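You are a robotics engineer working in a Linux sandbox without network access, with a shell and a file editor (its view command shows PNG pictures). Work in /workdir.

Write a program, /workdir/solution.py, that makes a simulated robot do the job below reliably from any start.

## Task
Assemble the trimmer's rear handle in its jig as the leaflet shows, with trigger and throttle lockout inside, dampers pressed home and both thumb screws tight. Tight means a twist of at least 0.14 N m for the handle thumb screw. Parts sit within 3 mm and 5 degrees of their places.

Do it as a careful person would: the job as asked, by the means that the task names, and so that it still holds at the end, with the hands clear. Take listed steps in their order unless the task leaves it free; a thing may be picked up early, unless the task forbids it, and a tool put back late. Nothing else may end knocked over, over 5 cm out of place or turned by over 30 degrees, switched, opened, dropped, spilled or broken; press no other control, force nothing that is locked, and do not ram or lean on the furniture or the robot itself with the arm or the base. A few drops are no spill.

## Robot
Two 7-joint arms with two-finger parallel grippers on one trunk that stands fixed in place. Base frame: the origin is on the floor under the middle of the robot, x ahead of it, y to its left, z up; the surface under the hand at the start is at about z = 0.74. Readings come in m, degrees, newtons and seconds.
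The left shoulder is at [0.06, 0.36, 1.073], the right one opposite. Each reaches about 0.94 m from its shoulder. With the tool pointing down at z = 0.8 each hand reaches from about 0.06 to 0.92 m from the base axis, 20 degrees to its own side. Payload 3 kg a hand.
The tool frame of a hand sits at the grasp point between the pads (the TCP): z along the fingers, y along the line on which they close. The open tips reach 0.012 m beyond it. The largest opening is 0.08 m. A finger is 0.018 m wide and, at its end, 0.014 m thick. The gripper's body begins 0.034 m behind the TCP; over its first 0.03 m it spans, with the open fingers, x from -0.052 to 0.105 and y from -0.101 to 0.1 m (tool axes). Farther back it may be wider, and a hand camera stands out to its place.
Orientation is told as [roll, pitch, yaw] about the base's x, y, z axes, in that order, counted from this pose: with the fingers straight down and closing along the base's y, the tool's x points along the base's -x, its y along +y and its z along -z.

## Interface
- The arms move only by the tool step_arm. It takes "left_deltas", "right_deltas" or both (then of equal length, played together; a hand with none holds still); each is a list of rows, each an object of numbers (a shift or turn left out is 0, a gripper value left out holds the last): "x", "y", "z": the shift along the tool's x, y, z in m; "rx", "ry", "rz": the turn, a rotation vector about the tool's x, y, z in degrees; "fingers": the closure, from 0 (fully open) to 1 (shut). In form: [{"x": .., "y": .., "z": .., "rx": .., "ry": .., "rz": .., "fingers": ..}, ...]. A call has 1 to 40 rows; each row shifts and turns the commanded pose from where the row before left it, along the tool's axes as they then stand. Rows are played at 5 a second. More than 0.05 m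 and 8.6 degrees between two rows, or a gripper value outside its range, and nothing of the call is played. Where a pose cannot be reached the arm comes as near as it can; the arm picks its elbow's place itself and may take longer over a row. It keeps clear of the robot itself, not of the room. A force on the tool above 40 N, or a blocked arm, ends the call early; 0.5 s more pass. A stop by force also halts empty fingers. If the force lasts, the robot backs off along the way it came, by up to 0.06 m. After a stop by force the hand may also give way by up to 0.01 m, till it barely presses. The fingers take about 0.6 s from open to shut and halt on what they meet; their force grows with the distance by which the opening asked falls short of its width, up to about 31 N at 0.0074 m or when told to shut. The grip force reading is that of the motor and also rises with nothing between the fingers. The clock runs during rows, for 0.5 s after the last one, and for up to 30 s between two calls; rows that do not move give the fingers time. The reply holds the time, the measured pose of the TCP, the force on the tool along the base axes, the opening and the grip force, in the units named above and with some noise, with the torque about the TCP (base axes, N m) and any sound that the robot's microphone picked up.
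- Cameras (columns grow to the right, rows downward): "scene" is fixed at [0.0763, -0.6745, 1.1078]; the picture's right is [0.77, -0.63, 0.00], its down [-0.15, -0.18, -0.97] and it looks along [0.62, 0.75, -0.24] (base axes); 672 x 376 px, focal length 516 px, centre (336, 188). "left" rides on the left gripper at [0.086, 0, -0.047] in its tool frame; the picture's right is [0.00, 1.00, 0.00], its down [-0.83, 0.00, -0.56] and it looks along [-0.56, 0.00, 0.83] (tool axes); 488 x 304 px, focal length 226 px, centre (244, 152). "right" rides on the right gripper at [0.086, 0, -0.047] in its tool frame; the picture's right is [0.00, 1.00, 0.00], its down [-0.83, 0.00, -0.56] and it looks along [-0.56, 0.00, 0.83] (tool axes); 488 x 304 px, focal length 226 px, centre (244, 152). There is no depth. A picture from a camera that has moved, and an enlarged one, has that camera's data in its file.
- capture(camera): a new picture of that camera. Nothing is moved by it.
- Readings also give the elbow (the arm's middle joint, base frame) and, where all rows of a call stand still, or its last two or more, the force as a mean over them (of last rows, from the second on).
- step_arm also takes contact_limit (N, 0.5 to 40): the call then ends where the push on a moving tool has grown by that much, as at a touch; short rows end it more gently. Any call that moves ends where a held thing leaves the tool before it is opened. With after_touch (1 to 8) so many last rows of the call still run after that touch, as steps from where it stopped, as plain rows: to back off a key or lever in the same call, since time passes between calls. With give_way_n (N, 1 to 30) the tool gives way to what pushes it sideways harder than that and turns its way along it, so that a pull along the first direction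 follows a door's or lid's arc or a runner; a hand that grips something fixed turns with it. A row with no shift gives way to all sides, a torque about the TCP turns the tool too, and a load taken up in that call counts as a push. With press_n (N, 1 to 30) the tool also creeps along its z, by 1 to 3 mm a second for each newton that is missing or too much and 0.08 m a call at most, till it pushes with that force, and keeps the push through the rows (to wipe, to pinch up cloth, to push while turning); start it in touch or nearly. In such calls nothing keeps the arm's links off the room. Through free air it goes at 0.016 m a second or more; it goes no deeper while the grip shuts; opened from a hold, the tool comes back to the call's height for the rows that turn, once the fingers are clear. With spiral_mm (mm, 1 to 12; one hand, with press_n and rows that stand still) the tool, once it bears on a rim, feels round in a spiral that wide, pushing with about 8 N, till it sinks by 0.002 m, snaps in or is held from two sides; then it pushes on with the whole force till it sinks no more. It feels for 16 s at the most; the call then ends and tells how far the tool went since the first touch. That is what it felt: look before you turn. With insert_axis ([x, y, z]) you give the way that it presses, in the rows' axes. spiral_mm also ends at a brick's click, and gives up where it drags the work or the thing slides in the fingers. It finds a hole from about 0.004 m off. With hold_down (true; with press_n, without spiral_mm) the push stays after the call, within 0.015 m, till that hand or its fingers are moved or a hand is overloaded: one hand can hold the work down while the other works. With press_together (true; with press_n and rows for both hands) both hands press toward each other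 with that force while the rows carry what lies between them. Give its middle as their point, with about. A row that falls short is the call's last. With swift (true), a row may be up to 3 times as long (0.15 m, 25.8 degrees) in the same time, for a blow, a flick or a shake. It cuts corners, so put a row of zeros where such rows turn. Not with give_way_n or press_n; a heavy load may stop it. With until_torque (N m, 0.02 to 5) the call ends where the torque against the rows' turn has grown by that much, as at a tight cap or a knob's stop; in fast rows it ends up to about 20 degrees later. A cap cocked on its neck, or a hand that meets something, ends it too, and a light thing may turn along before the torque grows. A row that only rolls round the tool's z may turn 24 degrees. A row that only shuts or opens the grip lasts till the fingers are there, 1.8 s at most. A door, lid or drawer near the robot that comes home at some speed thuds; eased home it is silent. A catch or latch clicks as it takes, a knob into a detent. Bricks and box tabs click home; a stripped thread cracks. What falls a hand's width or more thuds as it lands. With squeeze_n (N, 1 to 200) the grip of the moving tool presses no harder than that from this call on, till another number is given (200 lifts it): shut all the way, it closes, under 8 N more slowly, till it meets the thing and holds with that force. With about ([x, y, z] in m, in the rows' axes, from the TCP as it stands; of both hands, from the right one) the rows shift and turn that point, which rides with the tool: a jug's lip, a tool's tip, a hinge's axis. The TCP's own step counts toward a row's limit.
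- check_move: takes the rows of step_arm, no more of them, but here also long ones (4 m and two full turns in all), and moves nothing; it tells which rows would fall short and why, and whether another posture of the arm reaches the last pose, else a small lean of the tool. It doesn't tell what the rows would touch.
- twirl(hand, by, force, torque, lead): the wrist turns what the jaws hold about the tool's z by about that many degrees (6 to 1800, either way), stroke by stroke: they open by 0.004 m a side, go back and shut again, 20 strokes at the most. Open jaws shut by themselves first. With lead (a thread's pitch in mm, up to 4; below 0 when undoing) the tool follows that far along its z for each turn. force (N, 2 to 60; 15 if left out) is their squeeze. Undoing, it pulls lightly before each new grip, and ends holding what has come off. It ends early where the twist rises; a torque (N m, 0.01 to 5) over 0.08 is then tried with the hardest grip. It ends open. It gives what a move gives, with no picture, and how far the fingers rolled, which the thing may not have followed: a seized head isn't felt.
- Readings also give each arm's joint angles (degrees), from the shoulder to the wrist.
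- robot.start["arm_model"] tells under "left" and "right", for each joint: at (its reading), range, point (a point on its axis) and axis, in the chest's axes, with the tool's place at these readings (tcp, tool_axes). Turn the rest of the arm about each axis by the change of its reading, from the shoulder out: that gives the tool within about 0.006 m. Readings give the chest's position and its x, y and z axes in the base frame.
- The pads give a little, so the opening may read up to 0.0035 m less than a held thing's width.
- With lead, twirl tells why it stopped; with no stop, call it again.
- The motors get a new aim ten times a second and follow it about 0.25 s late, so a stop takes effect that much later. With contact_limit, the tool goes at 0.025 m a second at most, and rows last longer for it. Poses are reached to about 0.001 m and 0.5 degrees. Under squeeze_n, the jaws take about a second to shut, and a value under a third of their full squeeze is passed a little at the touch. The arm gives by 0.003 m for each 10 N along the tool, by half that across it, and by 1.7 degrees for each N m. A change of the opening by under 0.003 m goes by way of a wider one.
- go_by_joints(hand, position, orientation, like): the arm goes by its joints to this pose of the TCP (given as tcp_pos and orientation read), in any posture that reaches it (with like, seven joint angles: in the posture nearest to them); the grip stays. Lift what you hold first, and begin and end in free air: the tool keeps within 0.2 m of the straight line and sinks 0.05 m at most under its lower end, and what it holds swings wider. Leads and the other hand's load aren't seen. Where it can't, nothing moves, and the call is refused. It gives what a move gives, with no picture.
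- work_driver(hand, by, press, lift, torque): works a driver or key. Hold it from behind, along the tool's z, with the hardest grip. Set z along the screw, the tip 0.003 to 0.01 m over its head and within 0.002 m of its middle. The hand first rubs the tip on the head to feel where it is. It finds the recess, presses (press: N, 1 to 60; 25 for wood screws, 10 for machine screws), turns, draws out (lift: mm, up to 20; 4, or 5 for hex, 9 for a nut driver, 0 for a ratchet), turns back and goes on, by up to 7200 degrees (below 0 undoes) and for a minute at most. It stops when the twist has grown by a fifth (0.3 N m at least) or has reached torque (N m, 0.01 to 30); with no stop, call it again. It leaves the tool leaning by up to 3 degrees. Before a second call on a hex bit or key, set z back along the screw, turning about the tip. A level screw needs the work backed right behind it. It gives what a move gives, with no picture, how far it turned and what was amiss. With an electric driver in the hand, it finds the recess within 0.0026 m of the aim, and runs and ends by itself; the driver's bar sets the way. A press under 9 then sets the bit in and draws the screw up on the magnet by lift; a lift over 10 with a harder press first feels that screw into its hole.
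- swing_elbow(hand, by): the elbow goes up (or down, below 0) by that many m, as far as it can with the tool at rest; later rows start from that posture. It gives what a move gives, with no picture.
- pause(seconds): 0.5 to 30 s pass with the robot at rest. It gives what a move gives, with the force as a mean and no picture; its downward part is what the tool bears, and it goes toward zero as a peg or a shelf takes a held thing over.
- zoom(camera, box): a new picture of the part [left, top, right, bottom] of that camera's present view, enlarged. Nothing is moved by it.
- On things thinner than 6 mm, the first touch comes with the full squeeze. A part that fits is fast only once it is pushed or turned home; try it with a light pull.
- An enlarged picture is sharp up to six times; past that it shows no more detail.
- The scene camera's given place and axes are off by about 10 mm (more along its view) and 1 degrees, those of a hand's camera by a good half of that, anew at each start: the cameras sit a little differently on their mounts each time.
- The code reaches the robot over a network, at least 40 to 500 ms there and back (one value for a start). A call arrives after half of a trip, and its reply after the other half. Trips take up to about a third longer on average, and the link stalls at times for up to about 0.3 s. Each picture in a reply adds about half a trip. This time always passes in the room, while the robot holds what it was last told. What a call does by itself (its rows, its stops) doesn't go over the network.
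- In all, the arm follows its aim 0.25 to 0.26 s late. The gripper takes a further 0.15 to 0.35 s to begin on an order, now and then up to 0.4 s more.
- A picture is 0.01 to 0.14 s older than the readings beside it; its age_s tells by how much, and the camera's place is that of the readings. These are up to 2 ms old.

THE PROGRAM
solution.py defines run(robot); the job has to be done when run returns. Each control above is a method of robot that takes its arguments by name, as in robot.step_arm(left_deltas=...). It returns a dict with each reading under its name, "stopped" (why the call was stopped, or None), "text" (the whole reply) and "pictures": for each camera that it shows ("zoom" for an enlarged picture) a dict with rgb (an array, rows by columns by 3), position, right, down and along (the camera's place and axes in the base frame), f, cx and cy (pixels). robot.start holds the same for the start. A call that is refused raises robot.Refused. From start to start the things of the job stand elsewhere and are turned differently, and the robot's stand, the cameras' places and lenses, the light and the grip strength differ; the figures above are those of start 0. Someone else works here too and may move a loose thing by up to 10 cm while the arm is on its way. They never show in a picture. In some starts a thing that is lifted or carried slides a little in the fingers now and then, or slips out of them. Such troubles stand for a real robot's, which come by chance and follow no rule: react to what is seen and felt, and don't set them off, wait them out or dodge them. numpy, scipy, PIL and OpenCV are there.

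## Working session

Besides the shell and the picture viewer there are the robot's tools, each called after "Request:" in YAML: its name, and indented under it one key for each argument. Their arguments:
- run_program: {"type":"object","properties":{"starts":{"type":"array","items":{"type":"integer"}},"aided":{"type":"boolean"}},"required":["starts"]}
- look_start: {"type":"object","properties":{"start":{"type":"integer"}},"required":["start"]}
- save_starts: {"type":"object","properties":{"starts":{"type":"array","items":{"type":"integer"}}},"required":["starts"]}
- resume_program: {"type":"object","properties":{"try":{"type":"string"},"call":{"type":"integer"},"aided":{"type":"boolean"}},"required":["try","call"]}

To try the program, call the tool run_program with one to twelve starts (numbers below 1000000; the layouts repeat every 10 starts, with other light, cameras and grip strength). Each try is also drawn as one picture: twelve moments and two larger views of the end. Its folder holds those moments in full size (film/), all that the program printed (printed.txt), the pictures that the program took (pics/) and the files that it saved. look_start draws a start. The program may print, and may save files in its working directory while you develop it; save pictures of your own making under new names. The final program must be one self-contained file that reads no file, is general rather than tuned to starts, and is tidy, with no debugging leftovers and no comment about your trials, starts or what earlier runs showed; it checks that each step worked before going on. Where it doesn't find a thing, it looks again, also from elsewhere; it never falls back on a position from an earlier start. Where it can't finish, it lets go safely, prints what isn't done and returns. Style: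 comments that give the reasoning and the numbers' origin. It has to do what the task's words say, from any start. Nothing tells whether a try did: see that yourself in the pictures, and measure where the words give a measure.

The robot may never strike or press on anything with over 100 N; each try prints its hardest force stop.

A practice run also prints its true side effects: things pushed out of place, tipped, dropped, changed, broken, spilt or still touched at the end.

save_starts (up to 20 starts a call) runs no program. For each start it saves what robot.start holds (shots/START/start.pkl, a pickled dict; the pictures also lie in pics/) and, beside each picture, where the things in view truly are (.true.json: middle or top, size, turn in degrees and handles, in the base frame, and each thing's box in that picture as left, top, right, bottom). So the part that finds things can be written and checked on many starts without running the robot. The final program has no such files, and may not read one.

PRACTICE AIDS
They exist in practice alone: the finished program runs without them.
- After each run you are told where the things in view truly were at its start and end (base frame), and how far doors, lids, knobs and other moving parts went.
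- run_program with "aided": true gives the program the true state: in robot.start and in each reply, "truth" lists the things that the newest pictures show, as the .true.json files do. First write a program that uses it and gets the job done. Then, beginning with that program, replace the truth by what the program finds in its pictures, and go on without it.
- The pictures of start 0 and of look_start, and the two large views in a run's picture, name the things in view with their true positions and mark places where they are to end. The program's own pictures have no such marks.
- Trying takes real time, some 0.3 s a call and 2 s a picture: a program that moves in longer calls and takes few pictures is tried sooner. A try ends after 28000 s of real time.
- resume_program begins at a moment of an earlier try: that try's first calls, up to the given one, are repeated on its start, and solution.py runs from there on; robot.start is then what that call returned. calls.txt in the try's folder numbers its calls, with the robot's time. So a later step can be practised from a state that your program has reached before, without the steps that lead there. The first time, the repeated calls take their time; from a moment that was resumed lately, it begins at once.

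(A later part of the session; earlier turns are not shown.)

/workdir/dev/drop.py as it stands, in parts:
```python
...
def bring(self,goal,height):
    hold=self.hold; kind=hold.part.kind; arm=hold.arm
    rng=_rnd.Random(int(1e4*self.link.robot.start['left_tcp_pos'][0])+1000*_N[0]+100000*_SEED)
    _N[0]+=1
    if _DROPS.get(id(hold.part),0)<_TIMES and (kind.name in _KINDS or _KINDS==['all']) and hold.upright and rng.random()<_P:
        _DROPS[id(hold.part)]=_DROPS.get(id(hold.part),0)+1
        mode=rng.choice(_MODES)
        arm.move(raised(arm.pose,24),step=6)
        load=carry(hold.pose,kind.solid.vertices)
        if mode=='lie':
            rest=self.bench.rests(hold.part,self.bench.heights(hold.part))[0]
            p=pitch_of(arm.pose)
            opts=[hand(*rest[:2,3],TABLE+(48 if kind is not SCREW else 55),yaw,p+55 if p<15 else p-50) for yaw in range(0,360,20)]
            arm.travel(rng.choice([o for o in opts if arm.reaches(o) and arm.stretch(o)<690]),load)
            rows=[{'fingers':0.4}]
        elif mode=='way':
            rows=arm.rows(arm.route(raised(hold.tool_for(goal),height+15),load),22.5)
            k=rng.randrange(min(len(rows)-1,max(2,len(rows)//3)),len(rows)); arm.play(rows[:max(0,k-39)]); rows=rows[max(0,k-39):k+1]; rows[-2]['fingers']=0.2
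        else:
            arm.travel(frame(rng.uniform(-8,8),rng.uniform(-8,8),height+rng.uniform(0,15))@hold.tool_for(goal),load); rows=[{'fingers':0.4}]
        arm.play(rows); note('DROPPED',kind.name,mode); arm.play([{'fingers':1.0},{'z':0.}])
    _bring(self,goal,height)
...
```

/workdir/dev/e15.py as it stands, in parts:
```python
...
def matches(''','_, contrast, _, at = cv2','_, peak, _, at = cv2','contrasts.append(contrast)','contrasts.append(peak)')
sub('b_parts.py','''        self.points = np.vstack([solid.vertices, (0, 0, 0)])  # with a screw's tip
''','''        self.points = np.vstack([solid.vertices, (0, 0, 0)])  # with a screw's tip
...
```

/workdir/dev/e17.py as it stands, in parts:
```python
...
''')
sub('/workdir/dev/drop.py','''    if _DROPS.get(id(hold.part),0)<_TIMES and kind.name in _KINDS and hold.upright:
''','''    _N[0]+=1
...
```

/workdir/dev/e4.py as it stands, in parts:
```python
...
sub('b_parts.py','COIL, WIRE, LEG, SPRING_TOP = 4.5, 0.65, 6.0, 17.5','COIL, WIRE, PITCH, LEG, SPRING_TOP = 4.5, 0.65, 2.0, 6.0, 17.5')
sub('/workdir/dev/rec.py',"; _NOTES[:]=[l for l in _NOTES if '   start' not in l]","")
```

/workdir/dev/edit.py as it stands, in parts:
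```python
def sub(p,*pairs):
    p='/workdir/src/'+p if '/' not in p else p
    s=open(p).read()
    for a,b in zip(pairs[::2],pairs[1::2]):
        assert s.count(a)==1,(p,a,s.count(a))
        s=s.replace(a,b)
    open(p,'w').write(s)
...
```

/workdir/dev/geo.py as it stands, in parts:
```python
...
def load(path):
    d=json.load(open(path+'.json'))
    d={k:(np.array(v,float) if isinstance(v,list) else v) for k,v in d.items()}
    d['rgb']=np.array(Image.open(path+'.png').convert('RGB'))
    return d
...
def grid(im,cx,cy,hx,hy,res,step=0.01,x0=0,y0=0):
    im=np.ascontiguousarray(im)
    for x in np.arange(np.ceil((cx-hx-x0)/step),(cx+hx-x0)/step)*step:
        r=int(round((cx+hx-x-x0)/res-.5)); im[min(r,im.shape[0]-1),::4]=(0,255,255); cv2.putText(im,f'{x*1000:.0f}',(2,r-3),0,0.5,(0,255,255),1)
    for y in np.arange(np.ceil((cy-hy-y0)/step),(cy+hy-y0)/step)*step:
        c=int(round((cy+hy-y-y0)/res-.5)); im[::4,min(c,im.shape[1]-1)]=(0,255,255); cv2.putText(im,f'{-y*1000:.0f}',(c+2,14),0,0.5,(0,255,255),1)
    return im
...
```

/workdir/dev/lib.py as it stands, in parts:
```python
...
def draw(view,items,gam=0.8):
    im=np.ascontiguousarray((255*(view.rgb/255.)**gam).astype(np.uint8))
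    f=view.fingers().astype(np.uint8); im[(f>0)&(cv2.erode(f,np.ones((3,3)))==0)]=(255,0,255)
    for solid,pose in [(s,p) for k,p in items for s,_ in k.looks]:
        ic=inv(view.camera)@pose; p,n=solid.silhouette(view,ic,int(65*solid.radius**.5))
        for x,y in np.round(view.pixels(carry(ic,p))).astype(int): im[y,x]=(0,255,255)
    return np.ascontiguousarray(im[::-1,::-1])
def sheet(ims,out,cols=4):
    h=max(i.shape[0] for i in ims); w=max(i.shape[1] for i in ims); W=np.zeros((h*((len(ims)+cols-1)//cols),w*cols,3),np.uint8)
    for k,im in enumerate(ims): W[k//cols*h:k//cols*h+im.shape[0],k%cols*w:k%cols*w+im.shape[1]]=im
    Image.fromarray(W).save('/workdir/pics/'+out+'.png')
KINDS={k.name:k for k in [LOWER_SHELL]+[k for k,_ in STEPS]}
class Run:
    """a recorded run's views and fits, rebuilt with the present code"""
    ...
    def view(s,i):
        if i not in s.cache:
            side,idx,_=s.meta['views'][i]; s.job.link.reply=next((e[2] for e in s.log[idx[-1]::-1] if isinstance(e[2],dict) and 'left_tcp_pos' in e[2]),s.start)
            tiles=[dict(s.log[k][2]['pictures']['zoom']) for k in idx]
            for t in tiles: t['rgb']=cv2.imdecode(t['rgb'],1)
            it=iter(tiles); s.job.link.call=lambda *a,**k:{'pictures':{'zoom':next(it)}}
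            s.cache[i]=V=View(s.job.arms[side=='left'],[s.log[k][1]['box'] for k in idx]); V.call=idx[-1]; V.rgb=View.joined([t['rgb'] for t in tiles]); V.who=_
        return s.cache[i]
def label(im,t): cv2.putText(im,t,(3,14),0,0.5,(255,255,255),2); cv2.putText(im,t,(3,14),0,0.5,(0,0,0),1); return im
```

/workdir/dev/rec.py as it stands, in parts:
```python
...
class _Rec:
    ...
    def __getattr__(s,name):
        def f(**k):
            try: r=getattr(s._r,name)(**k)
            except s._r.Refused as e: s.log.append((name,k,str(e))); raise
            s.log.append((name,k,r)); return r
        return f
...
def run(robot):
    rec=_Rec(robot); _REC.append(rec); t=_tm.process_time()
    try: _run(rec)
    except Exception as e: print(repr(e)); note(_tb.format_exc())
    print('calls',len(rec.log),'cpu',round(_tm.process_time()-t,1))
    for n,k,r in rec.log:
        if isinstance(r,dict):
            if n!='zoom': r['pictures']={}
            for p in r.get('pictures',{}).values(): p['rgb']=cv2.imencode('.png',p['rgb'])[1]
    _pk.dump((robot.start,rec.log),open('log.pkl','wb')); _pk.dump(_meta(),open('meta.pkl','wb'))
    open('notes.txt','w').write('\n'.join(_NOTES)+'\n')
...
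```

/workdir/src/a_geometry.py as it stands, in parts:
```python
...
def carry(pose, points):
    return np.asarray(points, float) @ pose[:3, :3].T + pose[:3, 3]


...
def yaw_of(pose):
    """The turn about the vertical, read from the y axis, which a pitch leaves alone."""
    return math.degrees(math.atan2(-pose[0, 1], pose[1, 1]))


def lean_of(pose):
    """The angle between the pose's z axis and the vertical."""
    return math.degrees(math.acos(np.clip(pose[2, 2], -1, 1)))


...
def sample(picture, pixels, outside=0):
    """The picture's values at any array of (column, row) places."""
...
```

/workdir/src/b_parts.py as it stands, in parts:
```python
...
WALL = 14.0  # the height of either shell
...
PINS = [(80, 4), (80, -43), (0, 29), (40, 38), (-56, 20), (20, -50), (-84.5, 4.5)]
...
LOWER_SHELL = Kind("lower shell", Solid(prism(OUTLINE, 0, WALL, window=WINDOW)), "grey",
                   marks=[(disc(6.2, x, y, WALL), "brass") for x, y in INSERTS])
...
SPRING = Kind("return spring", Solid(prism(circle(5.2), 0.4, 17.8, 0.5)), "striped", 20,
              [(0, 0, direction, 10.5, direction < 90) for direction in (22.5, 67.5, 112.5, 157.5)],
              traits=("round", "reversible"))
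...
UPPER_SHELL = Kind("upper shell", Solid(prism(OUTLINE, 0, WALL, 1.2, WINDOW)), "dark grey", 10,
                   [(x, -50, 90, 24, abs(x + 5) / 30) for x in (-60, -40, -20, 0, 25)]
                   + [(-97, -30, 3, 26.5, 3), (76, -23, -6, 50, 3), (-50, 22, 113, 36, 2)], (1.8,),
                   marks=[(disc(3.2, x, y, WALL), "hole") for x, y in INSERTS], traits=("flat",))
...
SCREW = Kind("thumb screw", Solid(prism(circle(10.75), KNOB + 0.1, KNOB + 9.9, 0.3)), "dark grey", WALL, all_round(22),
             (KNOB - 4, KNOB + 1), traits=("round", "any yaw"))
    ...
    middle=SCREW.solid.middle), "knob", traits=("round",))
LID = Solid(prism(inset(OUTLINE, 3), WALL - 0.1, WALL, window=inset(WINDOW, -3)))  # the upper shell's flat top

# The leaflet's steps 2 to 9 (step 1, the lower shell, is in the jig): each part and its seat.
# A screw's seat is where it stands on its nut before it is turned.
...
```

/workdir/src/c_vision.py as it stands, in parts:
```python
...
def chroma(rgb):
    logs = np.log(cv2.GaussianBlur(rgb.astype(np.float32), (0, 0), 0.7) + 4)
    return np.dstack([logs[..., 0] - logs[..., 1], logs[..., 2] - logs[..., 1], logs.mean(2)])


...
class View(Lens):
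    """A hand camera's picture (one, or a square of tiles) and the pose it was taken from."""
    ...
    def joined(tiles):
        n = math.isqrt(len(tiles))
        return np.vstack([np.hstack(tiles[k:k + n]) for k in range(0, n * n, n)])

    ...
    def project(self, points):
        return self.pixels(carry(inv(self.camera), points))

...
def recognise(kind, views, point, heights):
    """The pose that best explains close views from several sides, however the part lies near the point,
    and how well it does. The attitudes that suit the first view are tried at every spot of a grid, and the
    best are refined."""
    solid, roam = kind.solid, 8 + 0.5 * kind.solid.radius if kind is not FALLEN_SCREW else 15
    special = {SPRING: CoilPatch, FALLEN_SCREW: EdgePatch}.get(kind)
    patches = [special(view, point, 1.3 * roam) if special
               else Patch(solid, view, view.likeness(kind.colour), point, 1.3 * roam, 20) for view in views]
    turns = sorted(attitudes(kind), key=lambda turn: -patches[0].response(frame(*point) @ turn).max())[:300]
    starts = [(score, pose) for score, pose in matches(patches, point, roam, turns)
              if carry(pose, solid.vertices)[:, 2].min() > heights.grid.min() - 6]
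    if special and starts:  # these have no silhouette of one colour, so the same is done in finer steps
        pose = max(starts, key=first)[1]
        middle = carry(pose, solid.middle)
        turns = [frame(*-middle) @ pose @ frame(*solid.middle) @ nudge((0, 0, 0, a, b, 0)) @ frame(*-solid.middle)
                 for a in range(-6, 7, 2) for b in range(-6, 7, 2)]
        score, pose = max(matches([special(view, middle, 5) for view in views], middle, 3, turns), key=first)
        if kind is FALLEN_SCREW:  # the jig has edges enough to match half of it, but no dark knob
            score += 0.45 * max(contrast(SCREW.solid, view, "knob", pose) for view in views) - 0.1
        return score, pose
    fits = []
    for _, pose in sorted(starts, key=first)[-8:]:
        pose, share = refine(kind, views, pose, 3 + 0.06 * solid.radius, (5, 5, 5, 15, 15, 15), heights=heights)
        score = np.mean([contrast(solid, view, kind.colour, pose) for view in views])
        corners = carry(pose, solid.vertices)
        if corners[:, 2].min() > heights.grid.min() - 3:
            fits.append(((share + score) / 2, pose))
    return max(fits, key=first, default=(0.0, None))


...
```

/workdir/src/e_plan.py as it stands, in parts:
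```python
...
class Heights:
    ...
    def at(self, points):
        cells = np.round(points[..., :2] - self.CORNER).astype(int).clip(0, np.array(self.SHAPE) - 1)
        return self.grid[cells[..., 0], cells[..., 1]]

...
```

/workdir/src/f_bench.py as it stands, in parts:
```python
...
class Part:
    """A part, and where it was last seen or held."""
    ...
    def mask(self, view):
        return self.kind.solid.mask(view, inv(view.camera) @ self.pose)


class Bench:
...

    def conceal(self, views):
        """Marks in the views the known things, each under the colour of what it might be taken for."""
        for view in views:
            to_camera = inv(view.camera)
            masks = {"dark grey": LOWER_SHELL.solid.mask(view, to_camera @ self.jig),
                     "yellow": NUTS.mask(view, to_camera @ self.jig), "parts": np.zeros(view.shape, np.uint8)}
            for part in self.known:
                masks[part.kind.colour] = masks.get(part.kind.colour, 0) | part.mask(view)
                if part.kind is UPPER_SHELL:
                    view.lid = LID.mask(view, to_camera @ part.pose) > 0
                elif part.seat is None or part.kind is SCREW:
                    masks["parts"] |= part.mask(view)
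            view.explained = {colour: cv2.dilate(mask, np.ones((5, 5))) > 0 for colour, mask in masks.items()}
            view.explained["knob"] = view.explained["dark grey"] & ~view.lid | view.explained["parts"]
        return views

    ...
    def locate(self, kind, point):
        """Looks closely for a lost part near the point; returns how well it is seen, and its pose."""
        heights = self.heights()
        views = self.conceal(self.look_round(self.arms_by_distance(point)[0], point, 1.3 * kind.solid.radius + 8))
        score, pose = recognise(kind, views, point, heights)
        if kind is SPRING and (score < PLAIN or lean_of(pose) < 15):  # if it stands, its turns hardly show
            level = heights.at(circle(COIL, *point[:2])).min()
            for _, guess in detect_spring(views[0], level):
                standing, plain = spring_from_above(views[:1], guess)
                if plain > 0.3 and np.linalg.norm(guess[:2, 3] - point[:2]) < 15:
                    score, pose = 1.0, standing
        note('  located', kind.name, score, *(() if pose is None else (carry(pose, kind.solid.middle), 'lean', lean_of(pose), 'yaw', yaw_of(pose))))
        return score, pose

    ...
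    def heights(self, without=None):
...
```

```bash
cd /workdir/dev; cat truth.py; cat > t47.py <<'E'
import glob,pickle,sys
for f in sorted(glob.glob('/workdir/runs/'+sys.argv[1]+'*/log.pkl')):
    s,log=pickle.load(open(f,'rb')); out={}
    for i,(n,k,r) in enumerate(log):
        if isinstance(r,dict) and r.get('truth'):
            T=r['truth']; T=T if isinstance(T,list) else T.get('things',T)
            for t in T:
                if any(w in t['name'] for w in ('return spring','trigger','lockout','upper shell')) and 0.7635<t['centre'][2]<(0.7665 if 'shell' not in t['name'] else 0.7745) :
                    o=out.setdefault(t['name'],[]); v=(round(t['yaw']),t.get('tilt',0))
                    if not o or o[-1][1]!=v[0]: o.append((i,v[0]))
    print(f.split('/')[-2], {k.split()[-1]:v[-6:] for k,v in out.items()})
E
./py t47.py 013; ./py t47.py 017; ./py t47.py 023;  ./py t47.py 027
```

```text
# truth.py RUN name lo-hi : the true state of things with that name over the calls
import pickle,sys,glob
start,log=pickle.load(open(glob.glob(f'/workdir/runs/{sys.argv[1]}*/log.pkl')[0],'rb'))
lo,hi=map(int,sys.argv[3].split('-')) if len(sys.argv)>3 else (0,9999)
last=None
for i,(n,k,r) in enumerate(log):
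    if lo<=i+1<=hi and isinstance(r,dict) and 'truth' in r:
        T=r['truth']; T=T if isinstance(T,list) else T.get('things',T)
        s=sorted((*[round(1000*v) for v in t['centre']],t.get('yaw'),t.get('tilt')) for t in T if sys.argv[2] in t['name'])
        if s and s!=last: print(i+1,n,r.get('time_s',''),s); last=s
013_start0 {}
013_start3 {}
013_start4 {}
017_start1 {}
017_start2 {}
017_start3 {'spring': [(261, -87)]}
017_start5 {}
017_start6 {'spring': [(309, -84)]}
017_start7 {'spring': [(325, -91), (357, -104), (453, -105)], 'trigger': [(357, -87), (453, -88), (483, -92), (492, -93), (515, -94), (524, -93)], 'lever': [(400, -90), (483, -89), (492, -90), (494, -89), (515, -90), (524, -89)]}
017_start8 {}
017_start9 {}
023_start10 {'spring': [(204, -92), (372, -93), (374, -92), (379, -91), (403, -92)], 'trigger': [(372, -90), (374, -89), (404, -90), (419, -89), (420, -90), (427, -91)], 'lever': [(272, -90), (303, -89), (372, -90), (374, -89), (403, -90), (420, -89)]}
023_start12 {'spring': [(248, -92), (303, -88), (420, -79), (430, -78)], 'trigger': [(274, -90), (275, -89), (420, -91), (430, -90)], 'lever': [(351, -90), (430, -89)]}
023_start14 {'spring': [(252, -88), (413, -89), (438, -88), (446, -89), (447, -88), (448, -89)], 'trigger': [(277, -90), (438, -89), (446, -91), (447, -90), (473, -91)], 'lever': [(310, -90)]}
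023_start15 {}
027_start20 {}
027_start21 {}
027_start22 {'spring': [(492, -90), (671, -89)], 'trigger': [(553, -90), (554, -92)], 'lever': [(614, -90)]}
027_start23 {'spring': [(403, -91), (449, -92), (452, -93), (559, -89)], 'trigger': [(525, -90), (561, -91)], 'lever': [(764, -90)]}
027_start24 {}
027_start26 {}
027_start27 {'spring': [(260, -89), (533, -84), (556, -83), (646, -84)], 'trigger': [(294, -90), (404, -91), (533, -92), (547, -93), (549, -92), (647, -93)], 'lever': [(350, -89), (404, -90), (533, -89), (548, -90), (549, -89), (647, -90)]}
027_start28 {}
027_start29 {'spring': [(365, -90), (435, -101), (569, -90), (840, -89)], 'trigger': [(539, -89), (563, -90), (699, -89), (815, -91)], 'lever': [(596, -90), (619, -89)]}
```

```bash
cd /workdir/dev; cat calls.py; cat > t48.py <<'E'
import glob,pickle,sys
f=glob.glob('/workdir/runs/'+sys.argv[1]+'*/log.pkl')[0]; lo,hi=map(int,sys.argv[2].split('-'))
s,log=pickle.load(open(f,'rb'))
for i,(n,k,r) in enumerate(log):
    if lo<=i+1<=hi and isinstance(r,dict) and 'time_s' in r:
        T=r.get('truth',[]); T=T if isinstance(T,list) else T.get('things',T)
        h='left' if 'left_deltas' in k or k.get('hand')=='left' else 'right'
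        print(i+1,n,{a:b for a,b in k.items() if 'deltas' not in a and a!='insert_axis'},len(k.get(h+'_deltas',[])),[round(1000*v,1) for v in r[h+'_tcp_pos']],r[h+'_ft_force'],(r['stopped'] or '')[:18],[(t['name'][-6:],*[round(1000*v) for v in t['centre']],round(t['yaw'])) for t in T if any(w in t['name'] for w in ('return spring','shell'))])
E
./py t48.py 023_start12 416-432; ./py t48.py 027_start27 530-536; ./py t48.py 027_start27 545-558;  ./py t48.py 023_start12 296-305; ./py t48.py 017_start7 352-359
```

```text
# calls.py RUN name lo-hi: arm readings and the truth of the named thing
import pickle,glob,sys,numpy as np
start,log=pickle.load(open(glob.glob(f'/workdir/runs/{sys.argv[1]}*/log.pkl')[0],'rb'))
lo,hi=map(int,sys.argv[3].split('-'))
for i in range(lo-1,hi):
    n,k,r=log[i]
    if n!='zoom' and isinstance(r,dict):
        s=k.get('hand') or ('left' if 'left_deltas' in k else 'right')
        T=r.get('truth',[]); T=T if isinstance(T,list) else T.get('things',T)
        t=[(*[round(1000*v) for v in t['centre']],round(t.get('yaw')),t.get('tilt')) for t in T if sys.argv[2] in t['name']]
        print(i+1,s[0],[round(1000*v) for v in r[s+'_tcp_pos']],[round(v) for v in r[s+'_orientation']],round(1000*r[s+'_opening'],1),[round(v) for v in r[s+'_ft_force']],*t,r.get('heard') or '',(r['stopped'] or '')[:50])
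416 step_arm {} 12 [798.9, -260.9, 838.6] [0.3, 0.5, 0.3]  [(' shell', 820, -198, 773, -90), ('spring', 849, -203, 765, -88), (' shell', 819, -198, 763, -90)]
418 step_arm {} 2 [798.9, -260.6, 823.3] [0.3, -0.1, -0.8]  [(' shell', 820, -198, 773, -90), ('spring', 849, -203, 765, -88), (' shell', 819, -198, 763, -90)]
419 step_arm {} 1 [798.0, -260.5, 823.6] [0.4, 0.0, -0.1]  [(' shell', 820, -198, 773, -90), ('spring', 849, -203, 765, -88), (' shell', 819, -198, 763, -90)]
421 step_arm {'contact_limit': 5} 11 [797.7, -260.7, 805.2] [0.4, -0.4, -1.7]  [(' shell', 819, -198, 773, -90), ('spring', 847, -204, 765, -79), (' shell', 819, -198, 763, -90)]
422 step_arm {} 1 [797.8, -260.6, 805.3] [0.4, 0.3, -0.3]  [(' shell', 819, -198, 773, -90), ('spring', 847, -203, 765, -79), (' shell', 819, -198, 763, -90)]
423 step_arm {} 3 [796.7, -260.1, 825.0] [-0.2, -0.2, 0.7]  [(' shell', 819, -198, 773, -90), ('spring', 847, -203, 765, -79), (' shell', 819, -198, 763, -90)]
424 step_arm {} 2 [796.6, -260.7, 865.6] [0.2, -0.3, -0.4]  [(' shell', 819, -198, 773, -90), ('spring', 847, -203, 765, -79), (' shell', 819, -198, 763, -90)]
426 step_arm {} 14 [801.9, -268.3, 821.7] [0.4, -0.6, 0.0]  [(' shell', 819, -198, 773, -90), ('spring', 847, -203, 765, -79), (' shell', 819, -198, 763, -90)]
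427 step_arm {} 1 [800.8, -268.2, 823.6] [0.9, -0.2, -0.4]  [(' shell', 819, -198, 773, -90), ('spring', 847, -203, 765, -79), (' shell', 819, -198, 763, -90)]
428 step_arm {'contact_limit': 4} 12 [800.7, -267.8, 802.7] [0.3, 1.3, 0.0]  [(' shell', 819, -198, 773, -90), ('spring', 847, -203, 765, -79), (' shell', 819, -198, 763, -90)]
429 twirl {'hand': 'right', 'by': 1800, 'force': 15, 'torque': 0.2, 'lead': 1.0} 0 [799.6, -269.1, 799.7] [1.3, 0.5, -0.9]  [(' shell', 818, -199, 773, -90), ('spring', 847, -205, 765, -79), (' shell', 818, -199, 763, -90)]
430 twirl {'hand': 'right', 'by': 1800, 'force': 15, 'torque': 0.2, 'lead': 1.0} 0 [799.3, -269.5, 797.0] [-0.1, 0.5, -0.6]  [(' shell', 818, -199, 773, -90), ('spring', 847, -205, 765, -79), (' shell', 818, -199, 763, -90)]
431 twirl {'hand': 'right', 'by': 1800, 'force': 15, 'torque': 0.2, 'lead': 1.0} 0 [800.5, -270.0, 796.2] [0.2, -0.1, -0.6] the twist at the w [(' shell', 819, -199, 773, -90), ('spring', 848, -205, 765, -78), (' shell', 819, -199, 763, -89)]
432 step_arm {} 1 [800.5, -270.0, 796.2] [-0.8, -0.7, 0.9]  [(' shell', 819, -199, 773, -90), ('spring', 848, -205, 765, -78), (' shell', 819, -199, 763, -89)]
530 step_arm {} 2 [749.3, -267.2, 814.8] [-0.1, 0.9, -0.2]  [(' shell', 768, -197, 773, -90), ('spring', 798, -203, 765, -89), (' shell', 768, -198, 763, -90)]
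531 step_arm {} 1 [749.3, -267.0, 814.8] [0.0, -0.6, -0.1]  [(' shell', 768, -197, 773, -90), ('spring', 798, -203, 765, -89), (' shell', 768, -198, 763, -90)]
532 step_arm {} 1 [749.0, -268.2, 813.8] [1.1, 0.6, 0.5]  [(' shell', 768, -197, 773, -90), ('spring', 798, -203, 765, -89), (' shell', 768, -198, 763, -90)]
534 step_arm {'contact_limit': 5} 11 [751.1, -268.1, 796.7] [0.3, -1.1, 0.1] stopped in row 11  [(' shell', 769, -198, 773, -90), ('spring', 798, -203, 765, -84), (' shell', 769, -198, 763, -90)]
535 step_arm {} 1 [751.0, -268.1, 796.6] [0.2, 0.4, 0.6]  [(' shell', 769, -198, 773, -90), ('spring', 798, -203, 765, -84), (' shell', 769, -198, 763, -90)]
536 step_arm {} 3 [750.8, -268.3, 815.8] [-0.1, 0.5, -0.6]  [(' shell', 769, -198, 773, -90), ('spring', 798, -203, 765, -84), (' shell', 769, -198, 763, -90)]
545 step_arm {} 1 [749.2, -266.6, 823.0] [-0.8, -0.6, 0.1]  [(' shell', 769, -198, 773, -90), ('spring', 798, -203, 765, -84), (' shell', 769, -198, 763, -90)]
546 step_arm {} 1 [749.8, -267.7, 823.0] [-0.5, 0.2, -0.3]  [(' shell', 769, -198, 773, -90), ('spring', 798, -203, 765, -84), (' shell', 769, -198, 763, -90)]
547 step_arm {'contact_limit': 4} 11 [748.9, -268.7, 803.8] [0.5, -0.5, 0.6]  [(' shell', 769, -198, 773, -90), ('spring', 798, -203, 765, -84), (' shell', 769, -198, 763, -90)]
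548 twirl {'hand': 'right', 'by': 1800, 'force': 15, 'torque': 0.2, 'lead': 1.0} 0 [749.3, -269.8, 801.2] [0.1, 0.4, -1.1]  [(' shell', 768, -199, 773, -90), ('spring', 797, -204, 765, -84), (' shell', 768, -199, 763, -90)]
549 twirl {'hand': 'right', 'by': 1800, 'force': 15, 'torque': 0.2, 'lead': 1.0} 0 [749.3, -269.8, 800.3] [0.5, -0.4, -0.4]  [(' shell', 768, -199, 773, -90), ('spring', 797, -204, 765, -84), (' shell', 768, -199, 763, -90)]
550 twirl {'hand': 'right', 'by': 1800, 'force': 15, 'torque': 0.2, 'lead': 1.0} 0 [749.7, -269.6, 799.8] [0.1, -0.3, 0.2] the twist at the w [(' shell', 768, -199, 773, -90), ('spring', 797, -204, 765, -84), (' shell', 768, -199, 763, -90)]
551 step_arm {} 1 [749.7, -269.6, 799.8] [0.4, -0.7, -0.2]  [(' shell', 768, -199, 773, -90), ('spring', 797, -204, 765, -84), (' shell', 768, -199, 763, -90)]
552 step_arm {} 3 [749.8, -269.6, 820.1] [0.4, 0.4, -0.5]  [(' shell', 768, -199, 773, -90), ('spring', 797, -204, 765, -84), (' shell', 768, -199, 763, -90)]
553 step_arm {} 2 [749.9, -271.5, 856.6] [-0.3, -0.4, -0.4]  [(' shell', 768, -199, 773, -90), ('spring', 797, -204, 765, -84), (' shell', 768, -199, 763, -90)]
554 step_arm {} 2 [750.0, -269.7, 861.5] [0.9, -0.6, -0.2]  [(' shell', 768, -199, 773, -90), ('spring', 797, -204, 765, -84), (' shell', 768, -199, 763, -90)]
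555 step_arm {} 11 [750.3, -266.7, 825.6] [0.1, -0.2, -0.4]  [(' shell', 768, -199, 773, -90), ('spring', 797, -204, 765, -84), (' shell', 768, -199, 763, -90)]
556 step_arm {'contact_limit': 2} 13 [747.7, -266.5, 806.3] [0.4, 0.1, 0.8] stopped in row 12  [(' shell', 768, -199, 773, -90), ('spring', 797, -204, 765, -84), (' shell', 768, -199, 763, -90)]
557 step_arm {'press_n': 4} 10 [748.5, -266.7, 806.2] [-0.6, 1.8, 4.0]  [(' shell', 768, -199, 773, -90), ('spring', 798, -204, 765, -83), (' shell', 768, -199, 763, -90)]
558 step_arm {} 2 [749.3, -267.2, 840.8] [0.4, 0.3, -0.8]  [(' shell', 768, -199, 773, -90), ('spring', 798, -204, 765, -83), (' shell', 768, -199, 763, -90)]
296 step_arm {} 1 [847.3, -207.3, 780.3] [1.0, -0.3, -0.6]  [(' shell', 886, 70, 747, -78), ('spring', 849, -205, 765, -92), (' shell', 819, -199, 763, -90)]
298 step_arm {} 6 [846.7, -206.7, 804.0] [0.3, 0.5, -0.2]  [(' shell', 886, 70, 747, -78), ('spring', 848, -204, 789, -92), (' shell', 819, -199, 763, -90)]
299 step_arm {} 2 [846.9, -207.1, 817.5] [0.4, 0.1, -0.4]  [(' shell', 886, 70, 747, -78), ('spring', 848, -205, 802, -89), (' shell', 819, -199, 763, -90)]
301 step_arm {} 2 [846.1, -207.5, 803.4] [-0.3, 0.0, -0.3]  [(' shell', 886, 70, 747, -78), ('spring', 847, -205, 788, -88), (' shell', 819, -199, 763, -90)]
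302 step_arm {} 1 [846.8, -206.8, 803.4] [-0.3, -0.1, 0.2]  [(' shell', 886, 70, 747, -78), ('spring', 848, -204, 788, -89), (' shell', 819, -199, 763, -90)]
304 step_arm {'contact_limit': 5} 14 [847.4, -207.2, 780.4] [0.4, -0.1, 3.0]  [(' shell', 886, 70, 747, -78), ('spring', 848, -205, 765, -88), (' shell', 818, -199, 763, -90)]
305 step_arm {} 1 [847.6, -207.3, 779.9] [0.0, 0.3, 3.1]  [(' shell', 886, 70, 747, -78), ('spring', 848, -205, 765, -88), (' shell', 818, -199, 763, -90)]
352 step_arm {} 1 [791.1, -237.1, 802.5] [0.5, 0.5, -0.7]  [(' shell', 888, 109, 747, -110), ('spring', 797, -204, 765, -91), (' shell', 768, -199, 763, -90)]
353 step_arm {} 1 [790.5, -237.9, 802.0] [-1.0, 0.0, -0.5]  [(' shell', 888, 109, 747, -110), ('spring', 797, -204, 765, -91), (' shell', 768, -199, 763, -90)]
355 step_arm {'contact_limit': 5} 14 [791.3, -237.9, 779.3] [-0.8, 0.0, 3.8]  [(' shell', 888, 109, 747, -110), ('spring', 797, -204, 765, -91), (' shell', 768, -199, 763, -90)]
357 step_arm {} 1 [791.4, -237.9, 779.3] [-0.6, 0.2, 3.6]  [(' shell', 888, 109, 747, -110), ('spring', 797, -204, 765, -91), (' shell', 768, -199, 763, -90)]
358 step_arm {} 1 [790.9, -238.1, 778.1] [-0.6, -0.1, -0.3]  [(' shell', 888, 109, 747, -110), ('spring', 798, -203, 765, -104), (' shell', 769, -199, 763, -90)]
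359 step_arm {} 3 [790.8, -237.7, 798.2] [-0.6, 0.5, -0.4]  [(' shell', 888, 109, 747, -110), ('spring', 798, -203, 765, -104), (' shell', 769, -199, 763, -90)]
```

```bash
cd /workdir; ls shots/0 shots/0/pics start0/pics 2>/dev/null | head -30; python3 - <<'E'
import json,glob
f=sorted(glob.glob('/workdir/shots/0/pics/*scene*.true.json'))[0]
d=json.load(open(f))
print(type(d), d.keys() if isinstance(d,dict) else len(d))
T=d if isinstance(d,list) else d.get('things')
for t in T:
    if any(w in t['name'] for w in ('spring','damper','screw','switch','place')): print(t)
if isinstance(d,dict):
    for k in d:
        if k!='things': print(k,d[k])
E
```

```text
shots/0:
pics
start.pkl

shots/0/pics:
000_left.json
000_left.png
000_left.true.json
000_right.json
000_right.png
000_right.true.json
000_scene.json
000_scene.png
000_scene.true.json

start0/pics:
000_left.json
000_left.png
000_right.json
000_right.png
000_scene.json
000_scene.png
<class 'dict'> dict_keys(['time_s', 'things'])
{'name': 'return spring', 'centre': [0.758, -0.198, 0.749], 'size': [0.011, 0.011, 0.018], 'yaw': 31.0, 'tilt': 0, 'foot_top_z': [0.74, 0.758], 'box': [467, 282, 474, 294]}
{'name': 'stop switch', 'centre': [0.83, -0.155, 0.749], 'size': [0.02, 0.022, 0.018], 'yaw': -46.0, 'tilt': 0, 'foot_top_z': [0.74, 0.758], 'box': [469, 265, 482, 278]}
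{'name': 'vibration damper', 'centre': [0.671, -0.248, 0.749], 'size': [0.018, 0.018, 0.019], 'yaw': 23.0, 'tilt': 0, 'foot_top_z': [0.74, 0.759], 'box': [456, 307, 469, 324]}
{'name': 'vibration damper', 'centre': [0.722, -0.23, 0.749], 'size': [0.018, 0.018, 0.019], 'yaw': 90.0, 'tilt': 0, 'foot_top_z': [0.74, 0.759], 'box': [467, 294, 480, 309]}
{'name': 'handle thumb screw', 'centre': [0.899, -0.304, 0.757], 'size': [0.022, 0.022, 0.034], 'yaw': -135.0, 'tilt': 0, 'foot_top_z': [0.74, 0.774], 'box': [569, 270, 584, 292]}
{'name': 'handle thumb screw', 'centre': [0.893, -0.139, 0.757], 'size': [0.022, 0.022, 0.034], 'yaw': 56.0, 'tilt': 0, 'foot_top_z': [0.74, 0.774], 'box': [483, 245, 495, 264]}
{'name': 'screw block', 'centre': [0.85, -0.25, 0.753], 'size': [0.12, 0.044, 0.026], 'yaw': -90.0, 'tilt': 0, 'foot_top_z': [0.74, 0.766], 'box': [492, 262, 571, 305]}
{'name': 'feed spring', 'centre': [0.67, -0.59, 0.747], 'size': [0.035, 0.035, 0.014], 'yaw': -90.0, 'tilt': 0, 'foot_top_z': [0.74, 0.754]}
time_s 0.0
```

```bash
cd /workdir; cp -r src src_027; cat dev/edit.py; cat src/a_geometry.py; grep -n "\.tiles" src/* dev/lib.py dev/rec.py
```

```text
def sub(p,*pairs):
    p='/workdir/src/'+p if '/' not in p else p
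    s=open(p).read()
    for a,b in zip(pairs[::2],pairs[1::2]):
        assert s.count(a)==1,(p,a,s.count(a))
        s=s.replace(a,b)
    open(p,'w').write(s)
def between(p,a,b,new):
    p='/workdir/src/'+p
    s=open(p).read(); assert s.count(a)==1,(a,s.count(a)); i=s.index(a); j=s.index(b,i) if b else len(s)
    open(p,'w').write(s[:i]+new+s[j:])
import collections
import functools
import itertools
import math
import operator

import cv2
import numpy as np
from scipy.spatial.transform import Rotation

inv = np.linalg.inv
first = operator.itemgetter(0)


# ---------------------------------------------------------------- frames and solids

def frame(x=0.0, y=0.0, z=0.0, yaw=0.0, pitch=0.0):
    """A pose as a 4 x 4 matrix: pitched about y, then turned about z, then shifted."""
    c, s = math.cos(math.radians(yaw)), math.sin(math.radians(yaw))
    a, b = math.cos(math.radians(pitch)), math.sin(math.radians(pitch))
    return np.array([[c * a, -s, c * b, x], [s * a, c, s * b, y], [-b, 0, a, z], [0, 0, 0, 1]])


def nudge(six):
    """A pose from a shift and a rotation vector."""
    pose = np.eye(4)
    pose[:3, :3] = cv2.Rodrigues(np.radians(np.asarray(six[3:6], float)))[0]
    pose[:3, 3] = six[:3]
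    return pose


def as_six(pose):
    return np.r_[pose[:3, 3], Rotation.from_matrix(pose[:3, :3]).as_rotvec(degrees=True)]


def raised(pose, by):
    return frame(z=by) @ pose


def carry(pose, points):
    return np.asarray(points, float) @ pose[:3, :3].T + pose[:3, 3]


def wrap(angle):
    return (angle + 180) % 360 - 180


def yaw_of(pose):
    """The turn about the vertical, read from the y axis, which a pitch leaves alone."""
    return math.degrees(math.atan2(-pose[0, 1], pose[1, 1]))


def lean_of(pose):
    """The angle between the pose's z axis and the vertical."""
    return math.degrees(math.acos(np.clip(pose[2, 2], -1, 1)))


def about(pose, point, turn):
    """The pose, turned about one of its own points by a turn given in the base's axes."""
    centre = frame(*carry(pose, point))
    return centre @ turn @ inv(centre) @ pose


def eased(pose, point, by):
    """The pose, turned about one of its points by up to that angle toward upright."""
    axis = np.cross(pose[:3, 2], (0, 0, 1))
    return about(pose, point, nudge(np.r_[0, 0, 0, axis * min(by, lean_of(pose)) / max(np.linalg.norm(axis), 1e-9)]))


def circle(radius, x=0.0, y=0.0, sides=32):
    angles = np.arange(sides) * 2 * np.pi / sides
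    return np.c_[x + radius * np.cos(angles), y + radius * np.sin(angles)]


def box(x0, x1, y0, y1):
    return np.array([(x0, y0), (x1, y0), (x1, y1), (x0, y1)], float)


def rounded(corners):
    """A polygon from (x, y, radius) corners, each replaced by an arc of that radius."""
    corners = np.array(corners, float)
    points = []
    for before, here, after in zip(np.roll(corners, 1, 0), corners, np.roll(corners, -1, 0)):
        heading = math.atan2(here[1] - before[1], here[0] - before[0])
        turn = math.radians(wrap(math.degrees(math.atan2(after[1] - here[1], after[0] - here[0]) - heading)))
        radius = math.copysign(here[2], turn)
        along = np.array([math.cos(heading), math.sin(heading)])
        centre = here[:2] - along * radius * math.tan(turn / 2) + radius * np.array([-along[1], along[0]])
        for angle in heading + turn * np.linspace(0, 1, 7 if here[2] else 1):
            points.append(centre + radius * np.array([math.sin(angle), -math.cos(angle)]))
    return np.array(points)


def divided(outline, longest=20):
    """The outline with corners added, so that a side may leave the picture piece by piece."""
    pairs = zip(outline, np.roll(outline, -1, 0))
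    return np.vstack([np.linspace(a, b, int(np.linalg.norm(b - a) // longest) + 1, False) for a, b in pairs])


def inset(outline, by):
    """The anticlockwise outline with each side moved inward."""
    side = np.roll(outline, -1, 0) - outline
    normal = np.c_[-side[:, 1], side[:, 0]] / np.linalg.norm(side, axis=1)[:, None]
    other = np.roll(normal, 1, 0)
    return outline + by * (normal + other) / (1 + (normal * other).sum(1))[:, None]


def prism(outline, bottom, top, bevel=0.0, window=None):
    """Rings (level, corner, xyz) of an upright prism with bevelled rims, and perhaps a window."""
    def ring(z, by):
        points = inset(outline, by)
        if window is not None:  # one polygon: round the outside, across, and back round the window
            inner = inset(window, -by)[::-1]
            points = np.vstack([points, points[:1], inner[-1:], inner])
        return np.c_[points, np.full(len(points), z)]

    if not bevel:
        return np.array([ring(bottom, 0), ring(top, 0)])
    return np.array([ring(bottom, bevel), ring(bottom + bevel, 0), ring(top - bevel, 0), ring(top, bevel)])


def rod(radius, start, length, yaw, bevel=0.0):
    """Rings of a level cylinder that runs from a point toward that yaw."""
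    return carry(frame(*start, yaw, 90), prism(circle(radius, sides=20), 0, length, bevel))


class Solid:
    """A union of closed bodies, each given as stacked rings; knows its silhouette from any eye."""

    def __init__(self, *bodies, middle=None):
        self.bodies = bodies
        self.vertices = np.concatenate([body.reshape(-1, 3) for body in bodies])
        self.faces, edges, start = [], [], 0
        for body in bodies:
            levels, n = body.shape[:2]
            index = start + np.arange(levels * n).reshape(levels, n)
            sides = len(self.faces) + np.arange((levels - 1) * n).reshape(levels - 1, n)
            beside = np.vstack([np.full(n, sides.max() + 1), sides, np.full(n, sides.max() + 2)])
            after = np.roll(index, -1, 1)
            self.faces += list(np.stack([index[:-1], after[:-1], after[1:], index[1:]], -1).reshape(-1, 4))
            self.faces += [index[0, ::-1], index[-1]]
            edges.append(np.stack([index, after, beside[:-1], beside[1:]], -1).reshape(-1, 4))
            edges.append(np.stack([index[:-1], index[1:], sides, np.roll(sides, 1, 1)], -1).reshape(-1, 4))
            start += levels * n
        self.edges = np.concatenate(edges)  # two vertices, then the two faces that meet there
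        corners = [self.vertices[face] for face in self.faces]
        self.centres = np.array([c.mean(0) for c in corners])
        self.normals = np.array([np.cross(c, np.roll(c, -1, 0)).sum(0) for c in corners])
        low, high = self.vertices.min(0), self.vertices.max(0)
        self.middle, self.height = (low + high) / 2 if middle is None else middle, high[2]
        self.radius = np.linalg.norm(self.vertices - self.middle, axis=1).max()

    def facing(self, in_camera):
        return ((inv(in_camera)[:3, 3] - self.centres) * self.normals).sum(1) > 0

    def mask(self, view, in_camera):
        picture = np.zeros(view.shape, np.uint8)
        pixels = np.round(16 * view.pixels(carry(in_camera, self.vertices))).astype(np.int32)
        for k in np.flatnonzero(self.facing(in_camera)):
            cv2.fillPoly(picture, [pixels[self.faces[k]]], 1, shift=4)
        return picture

    def silhouette(self, view, in_camera, count):
        """Evenly spread points of the silhouette, and their outward normals in the picture."""
        facing, corners = self.facing(in_camera), view.pixels(carry(in_camera, self.vertices))
        edges = self.edges[facing[self.edges[:, 2]] != facing[self.edges[:, 3]]]
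        edges = edges[view.contains(corners)[edges[:, :2]].any(1)]
        if not len(edges):
            return np.zeros((0, 3)), np.zeros((0, 2))
        flat = corners[edges[:, 1]] - corners[edges[:, 0]]
        length = np.linalg.norm(flat, axis=1) + 1e-9
        ends = np.cumsum(length)
        marks = (np.arange(count) + 0.5) * ends[-1] / count
        k = np.searchsorted(ends, marks)
        share = ((ends[k] - marks) / length[k])[:, None]
        points = self.vertices[edges[k, 0]] * share + self.vertices[edges[k, 1]] * (1 - share)
        normals = np.c_[flat[k, 1], -flat[k, 0]] / length[k, None]
        pixels, mask = view.pixels(carry(in_camera, points)), self.mask(view, in_camera)
        ahead, behind = sample(mask, pixels + 2 * normals), sample(mask, pixels - 2 * normals)
        keep = (ahead != behind) & view.contains(pixels)
        return points[keep], np.where(ahead[:, None] > 0, -normals, normals)[keep]


def sample(picture, pixels, outside=0):
    """The picture's values at any array of (column, row) places."""
    places = np.asarray(pixels, np.float32)
    if not places.size:
        return np.zeros(places.shape[:-1], picture.dtype)
    table = places.reshape(len(places), -1, 2)
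    way = cv2.INTER_LINEAR if picture.dtype == np.float32 else cv2.INTER_NEAREST
    values = cv2.remap(picture, table, None, way, borderMode=cv2.BORDER_CONSTANT, borderValue=outside)
    return values.reshape(places.shape[:-1] + picture.shape[2:])
src/c_vision.py:63:        self.tiles = [chroma(tile["rgb"]) for tile in tiles]
src/c_vision.py:64:        super().__init__(self.joined(self.tiles).shape[:2], told["f"], (told["cx"] - 0.5, told["cy"] - 0.5))
src/c_vision.py:103:            for tile in self.tiles:
src/f_bench.py:73:                    sample(View.joined(view.tiles), view.project(spots))[view.contains(view.project(spots)), :2]
```

```bash
cd /workdir/dev; cat > e20.py <<'E'
from edit import *
sub('c_vision.py','''        self.tiles = [chroma(tile["rgb"]) for tile in tiles]''','''        self.tiles = [tile["rgb"] for tile in tiles]''',
'''            for tile in self.tiles:
''','''            for tile in map(chroma, self.tiles):
''')
sub('f_bench.py','''sample(View.joined(view.tiles), view.project(spots))''','''sample(chroma(View.joined(view.tiles)), view.project(spots))''')
sub('/workdir/dev/rec.py','''            s.log.append((name,k,r)); return r''','''            q=dict(r); q['pictures']={n:dict(p,rgb=cv2.imencode('.png',p['rgb'])[1]) for n,p in r['pictures'].items()} if name=='zoom' else {}
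            s.log.append((name,k,q)); return r''',
'''    for n,k,r in rec.log:
        if isinstance(r,dict):
            if n!='zoom': r['pictures']={}
            for p in r.get('pictures',{}).values(): p['rgb']=cv2.imencode('.png',p['rgb'])[1]
''','''    import resource; print('MB',resource.getrusage(resource.RUSAGE_SELF).ru_maxrss//1024)
''')
sub('/workdir/dev/drop.py',"rows[-2]['fingers']=0.2","rows[max(0,len(rows)-2)]['fingers']=0.2")
E
./py e20.py
cat > t49.py <<'E'
# t49.py kind runs...: recognise again, against the truth
from lib import *
def note(*a): pass
name=sys.argv[1]; ims=[]
for d in [d for p in sys.argv[2:] for d in sorted(glob.glob(f'/workdir/runs/{p}*/log.pkl'))]:
    m=pickle.load(open(d.replace('log','meta'),'rb'))
    if not any(f[6]=='recognise' and f[0]==name for f in m['fits']): continue
    r=Run(d.split('/')[-2]); b=r.job.bench; b.others,b.bare=r.meta['others'],r.meta['bare']
    for f in r.fits:
        if f[6]=='recognise' and f[0]==name:
            call=r.meta['views'][f[1][0]][1][-1]
            T=next(e[2]['truth'] for e in r.log[r.meta['views'][f[1][-1]][1][-1]::-1] if isinstance(e[2],dict) and e[2].get('truth')); T=T if isinstance(T,list) else T['things']
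            T=[t for t in T if name.split()[-1] in t['name'] and 'block' not in t['name'] and 'feed' not in t['name'] and 'lower' not in t['name']]
            t=min(T,key=lambda t:np.linalg.norm(1000*np.array(t['centre'])-f[2]),default=None)
            if t is None or np.linalg.norm(1000*np.array(t['centre'])-f[2])>50: t=None
            b.parts=[Part(KINDS[n],q,l) for n,q,l in f[4]['parts']]
            k=KINDS[name]; V=b.conceal([r.view(v) for v in f[1]],k); t0=time.time()
            s,p=recognise(k.fallen,V,f[2],b.heights())
            c=None if p is None else carry(p,(0,0,17) if k is SCREW else k.solid.middle)
            print(d.split('/')[-2],call,f'{s:.2f} was {f[5][1]:.2f}',*(() if p is None or t is None else ('err',(c-1000*np.array(t['centre'])).round(1),'lean',round(lean_of(p)),t['tilt'],'yaw',round(yaw_of(p)),t['yaw'],'z',t['centre'][2])),'' if t else 'ABSENT',round(time.time()-t0),flush=True)
            if t: ims+=[label(cv2.resize(draw(v,[] if p is None else [(k,p)],0.7),(488,304),interpolation=cv2.INTER_AREA),f'{call} {s:.2f}') for v in V]
            r.cache.clear()
sheet(ims[:15],'a',3)
E
cat > e21.py <<'E'
from edit import *
sub('f_bench.py','''    def conceal(self, views):
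        """Marks in the views the known things, each under the colour of what it might be taken for."""''','''    def conceal(self, views, sought=None):
        """Marks in the views the known things, each under the colour of what it might be taken for. If the
        upper shell is sought, it may well lie on the lower one."""''',
'''            masks = {"dark grey": LOWER_SHELL.solid.mask(view, to_camera @ self.jig),''','''            masks = {"dark grey": LOWER_SHELL.solid.mask(view, to_camera @ self.jig) * (sought is not UPPER_SHELL),''',
'''1.3 * kind.solid.radius + 8))''','''1.3 * kind.solid.radius + 8), kind)''')
sub('c_vision.py','''              if carry(pose, solid.vertices)[:, 2].min() > heights.grid.min() - 6]''','''              if possible(pose, 6)]''',
'''        corners = carry(pose, solid.vertices)
        if corners[:, 2].min() > heights.grid.min() - 3:
''','''        if possible(pose, 3):
''',
'''    special = {SPRING: CoilPatch''','''
    def possible(pose, give):
        """Nothing lies under the table, and no pin stands out through the upper shell's top."""
        tops = carry(pose, LID_SPOTS)
        return carry(pose, solid.vertices)[:, 2].min() > heights.grid.min() - give and (
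            kind is not UPPER_SHELL or (heights.at(tops) - tops[:, 2]).max() < give)

    special = {SPRING: CoilPatch''')
sub('b_parts.py','''# the upper shell's flat top
''','''# the upper shell's flat top
LID_SPOTS = np.array([(x, y, WALL) for x, y in PINS])
''')
E
./py e21.py; time ./py t49.py "upper shell" 02 2>&1 | tail -30
```

```text
023_start14 340 0.77 was 0.77 err [-1.2 -0.3  0.3] lean 1 0 yaw -170 -170.0 z 0.747  11
023_start14 383 0.77 was 0.77 err [-1.5 -0.5  0.6] lean 0 0 yaw 177 177.0 z 0.747  9
024_start16 92 0.76 was 0.76 ABSENT 10
026_start17 101 0.60 was 0.57 ABSENT 10
026_start17 135 0.77 was 0.77 err [-0.3  0.3  0.3] lean 0 0 yaw -180 -180.0 z 0.747  11
027_start22 685 0.10 was 0.10 ABSENT 9
027_start22 691 0.59 was 0.20 ABSENT 11
027_start22 739 0.07 was 0.14 ABSENT 10
027_start23 802 0.10 was 0.15 ABSENT 9
027_start23 808 0.55 was 0.21 ABSENT 10
027_start29 632 0.50 was 0.55 ABSENT 9
027_start29 638 0.50 was 0.56 err [-0.8  0.1  1.3] lean 12 12 yaw -93 -92.0 z 0.765  9
027_start29 668 0.65 was 0.65 err [-0.   0.8  0.8] lean 0 0 yaw 180 180.0 z 0.747  9
real	2m15.966s
user	2m13.913s
sys	0m1.186s
```

```bash
cd /workdir/dev; sed -i 's/            if t: ims+=/            if t or s>0.4: ims+=/' t49.py; ./py t49.py "upper shell" 027_start22 027_start23 026 027_start29 2>&1 | tail -30
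```

```text
027_start22 685 0.10 was 0.10 ABSENT 10
027_start22 691 0.59 was 0.20 ABSENT 10
027_start22 739 0.07 was 0.14 ABSENT 10
027_start23 802 0.10 was 0.15 ABSENT 9
027_start23 808 0.55 was 0.21 ABSENT 8
026_start17 101 0.60 was 0.57 ABSENT 8
026_start17 135 0.77 was 0.77 err [-0.3  0.3  0.3] lean 0 0 yaw -180 -180.0 z 0.747  7
027_start29 632 0.50 was 0.55 ABSENT 8
027_start29 638 0.50 was 0.56 err [-0.8  0.1  1.3] lean 12 12 yaw -93 -92.0 z 0.765  8
027_start29 668 0.65 was 0.65 err [-0.   0.8  0.8] lean 0 0 yaw 180 180.0 z 0.747  9
```

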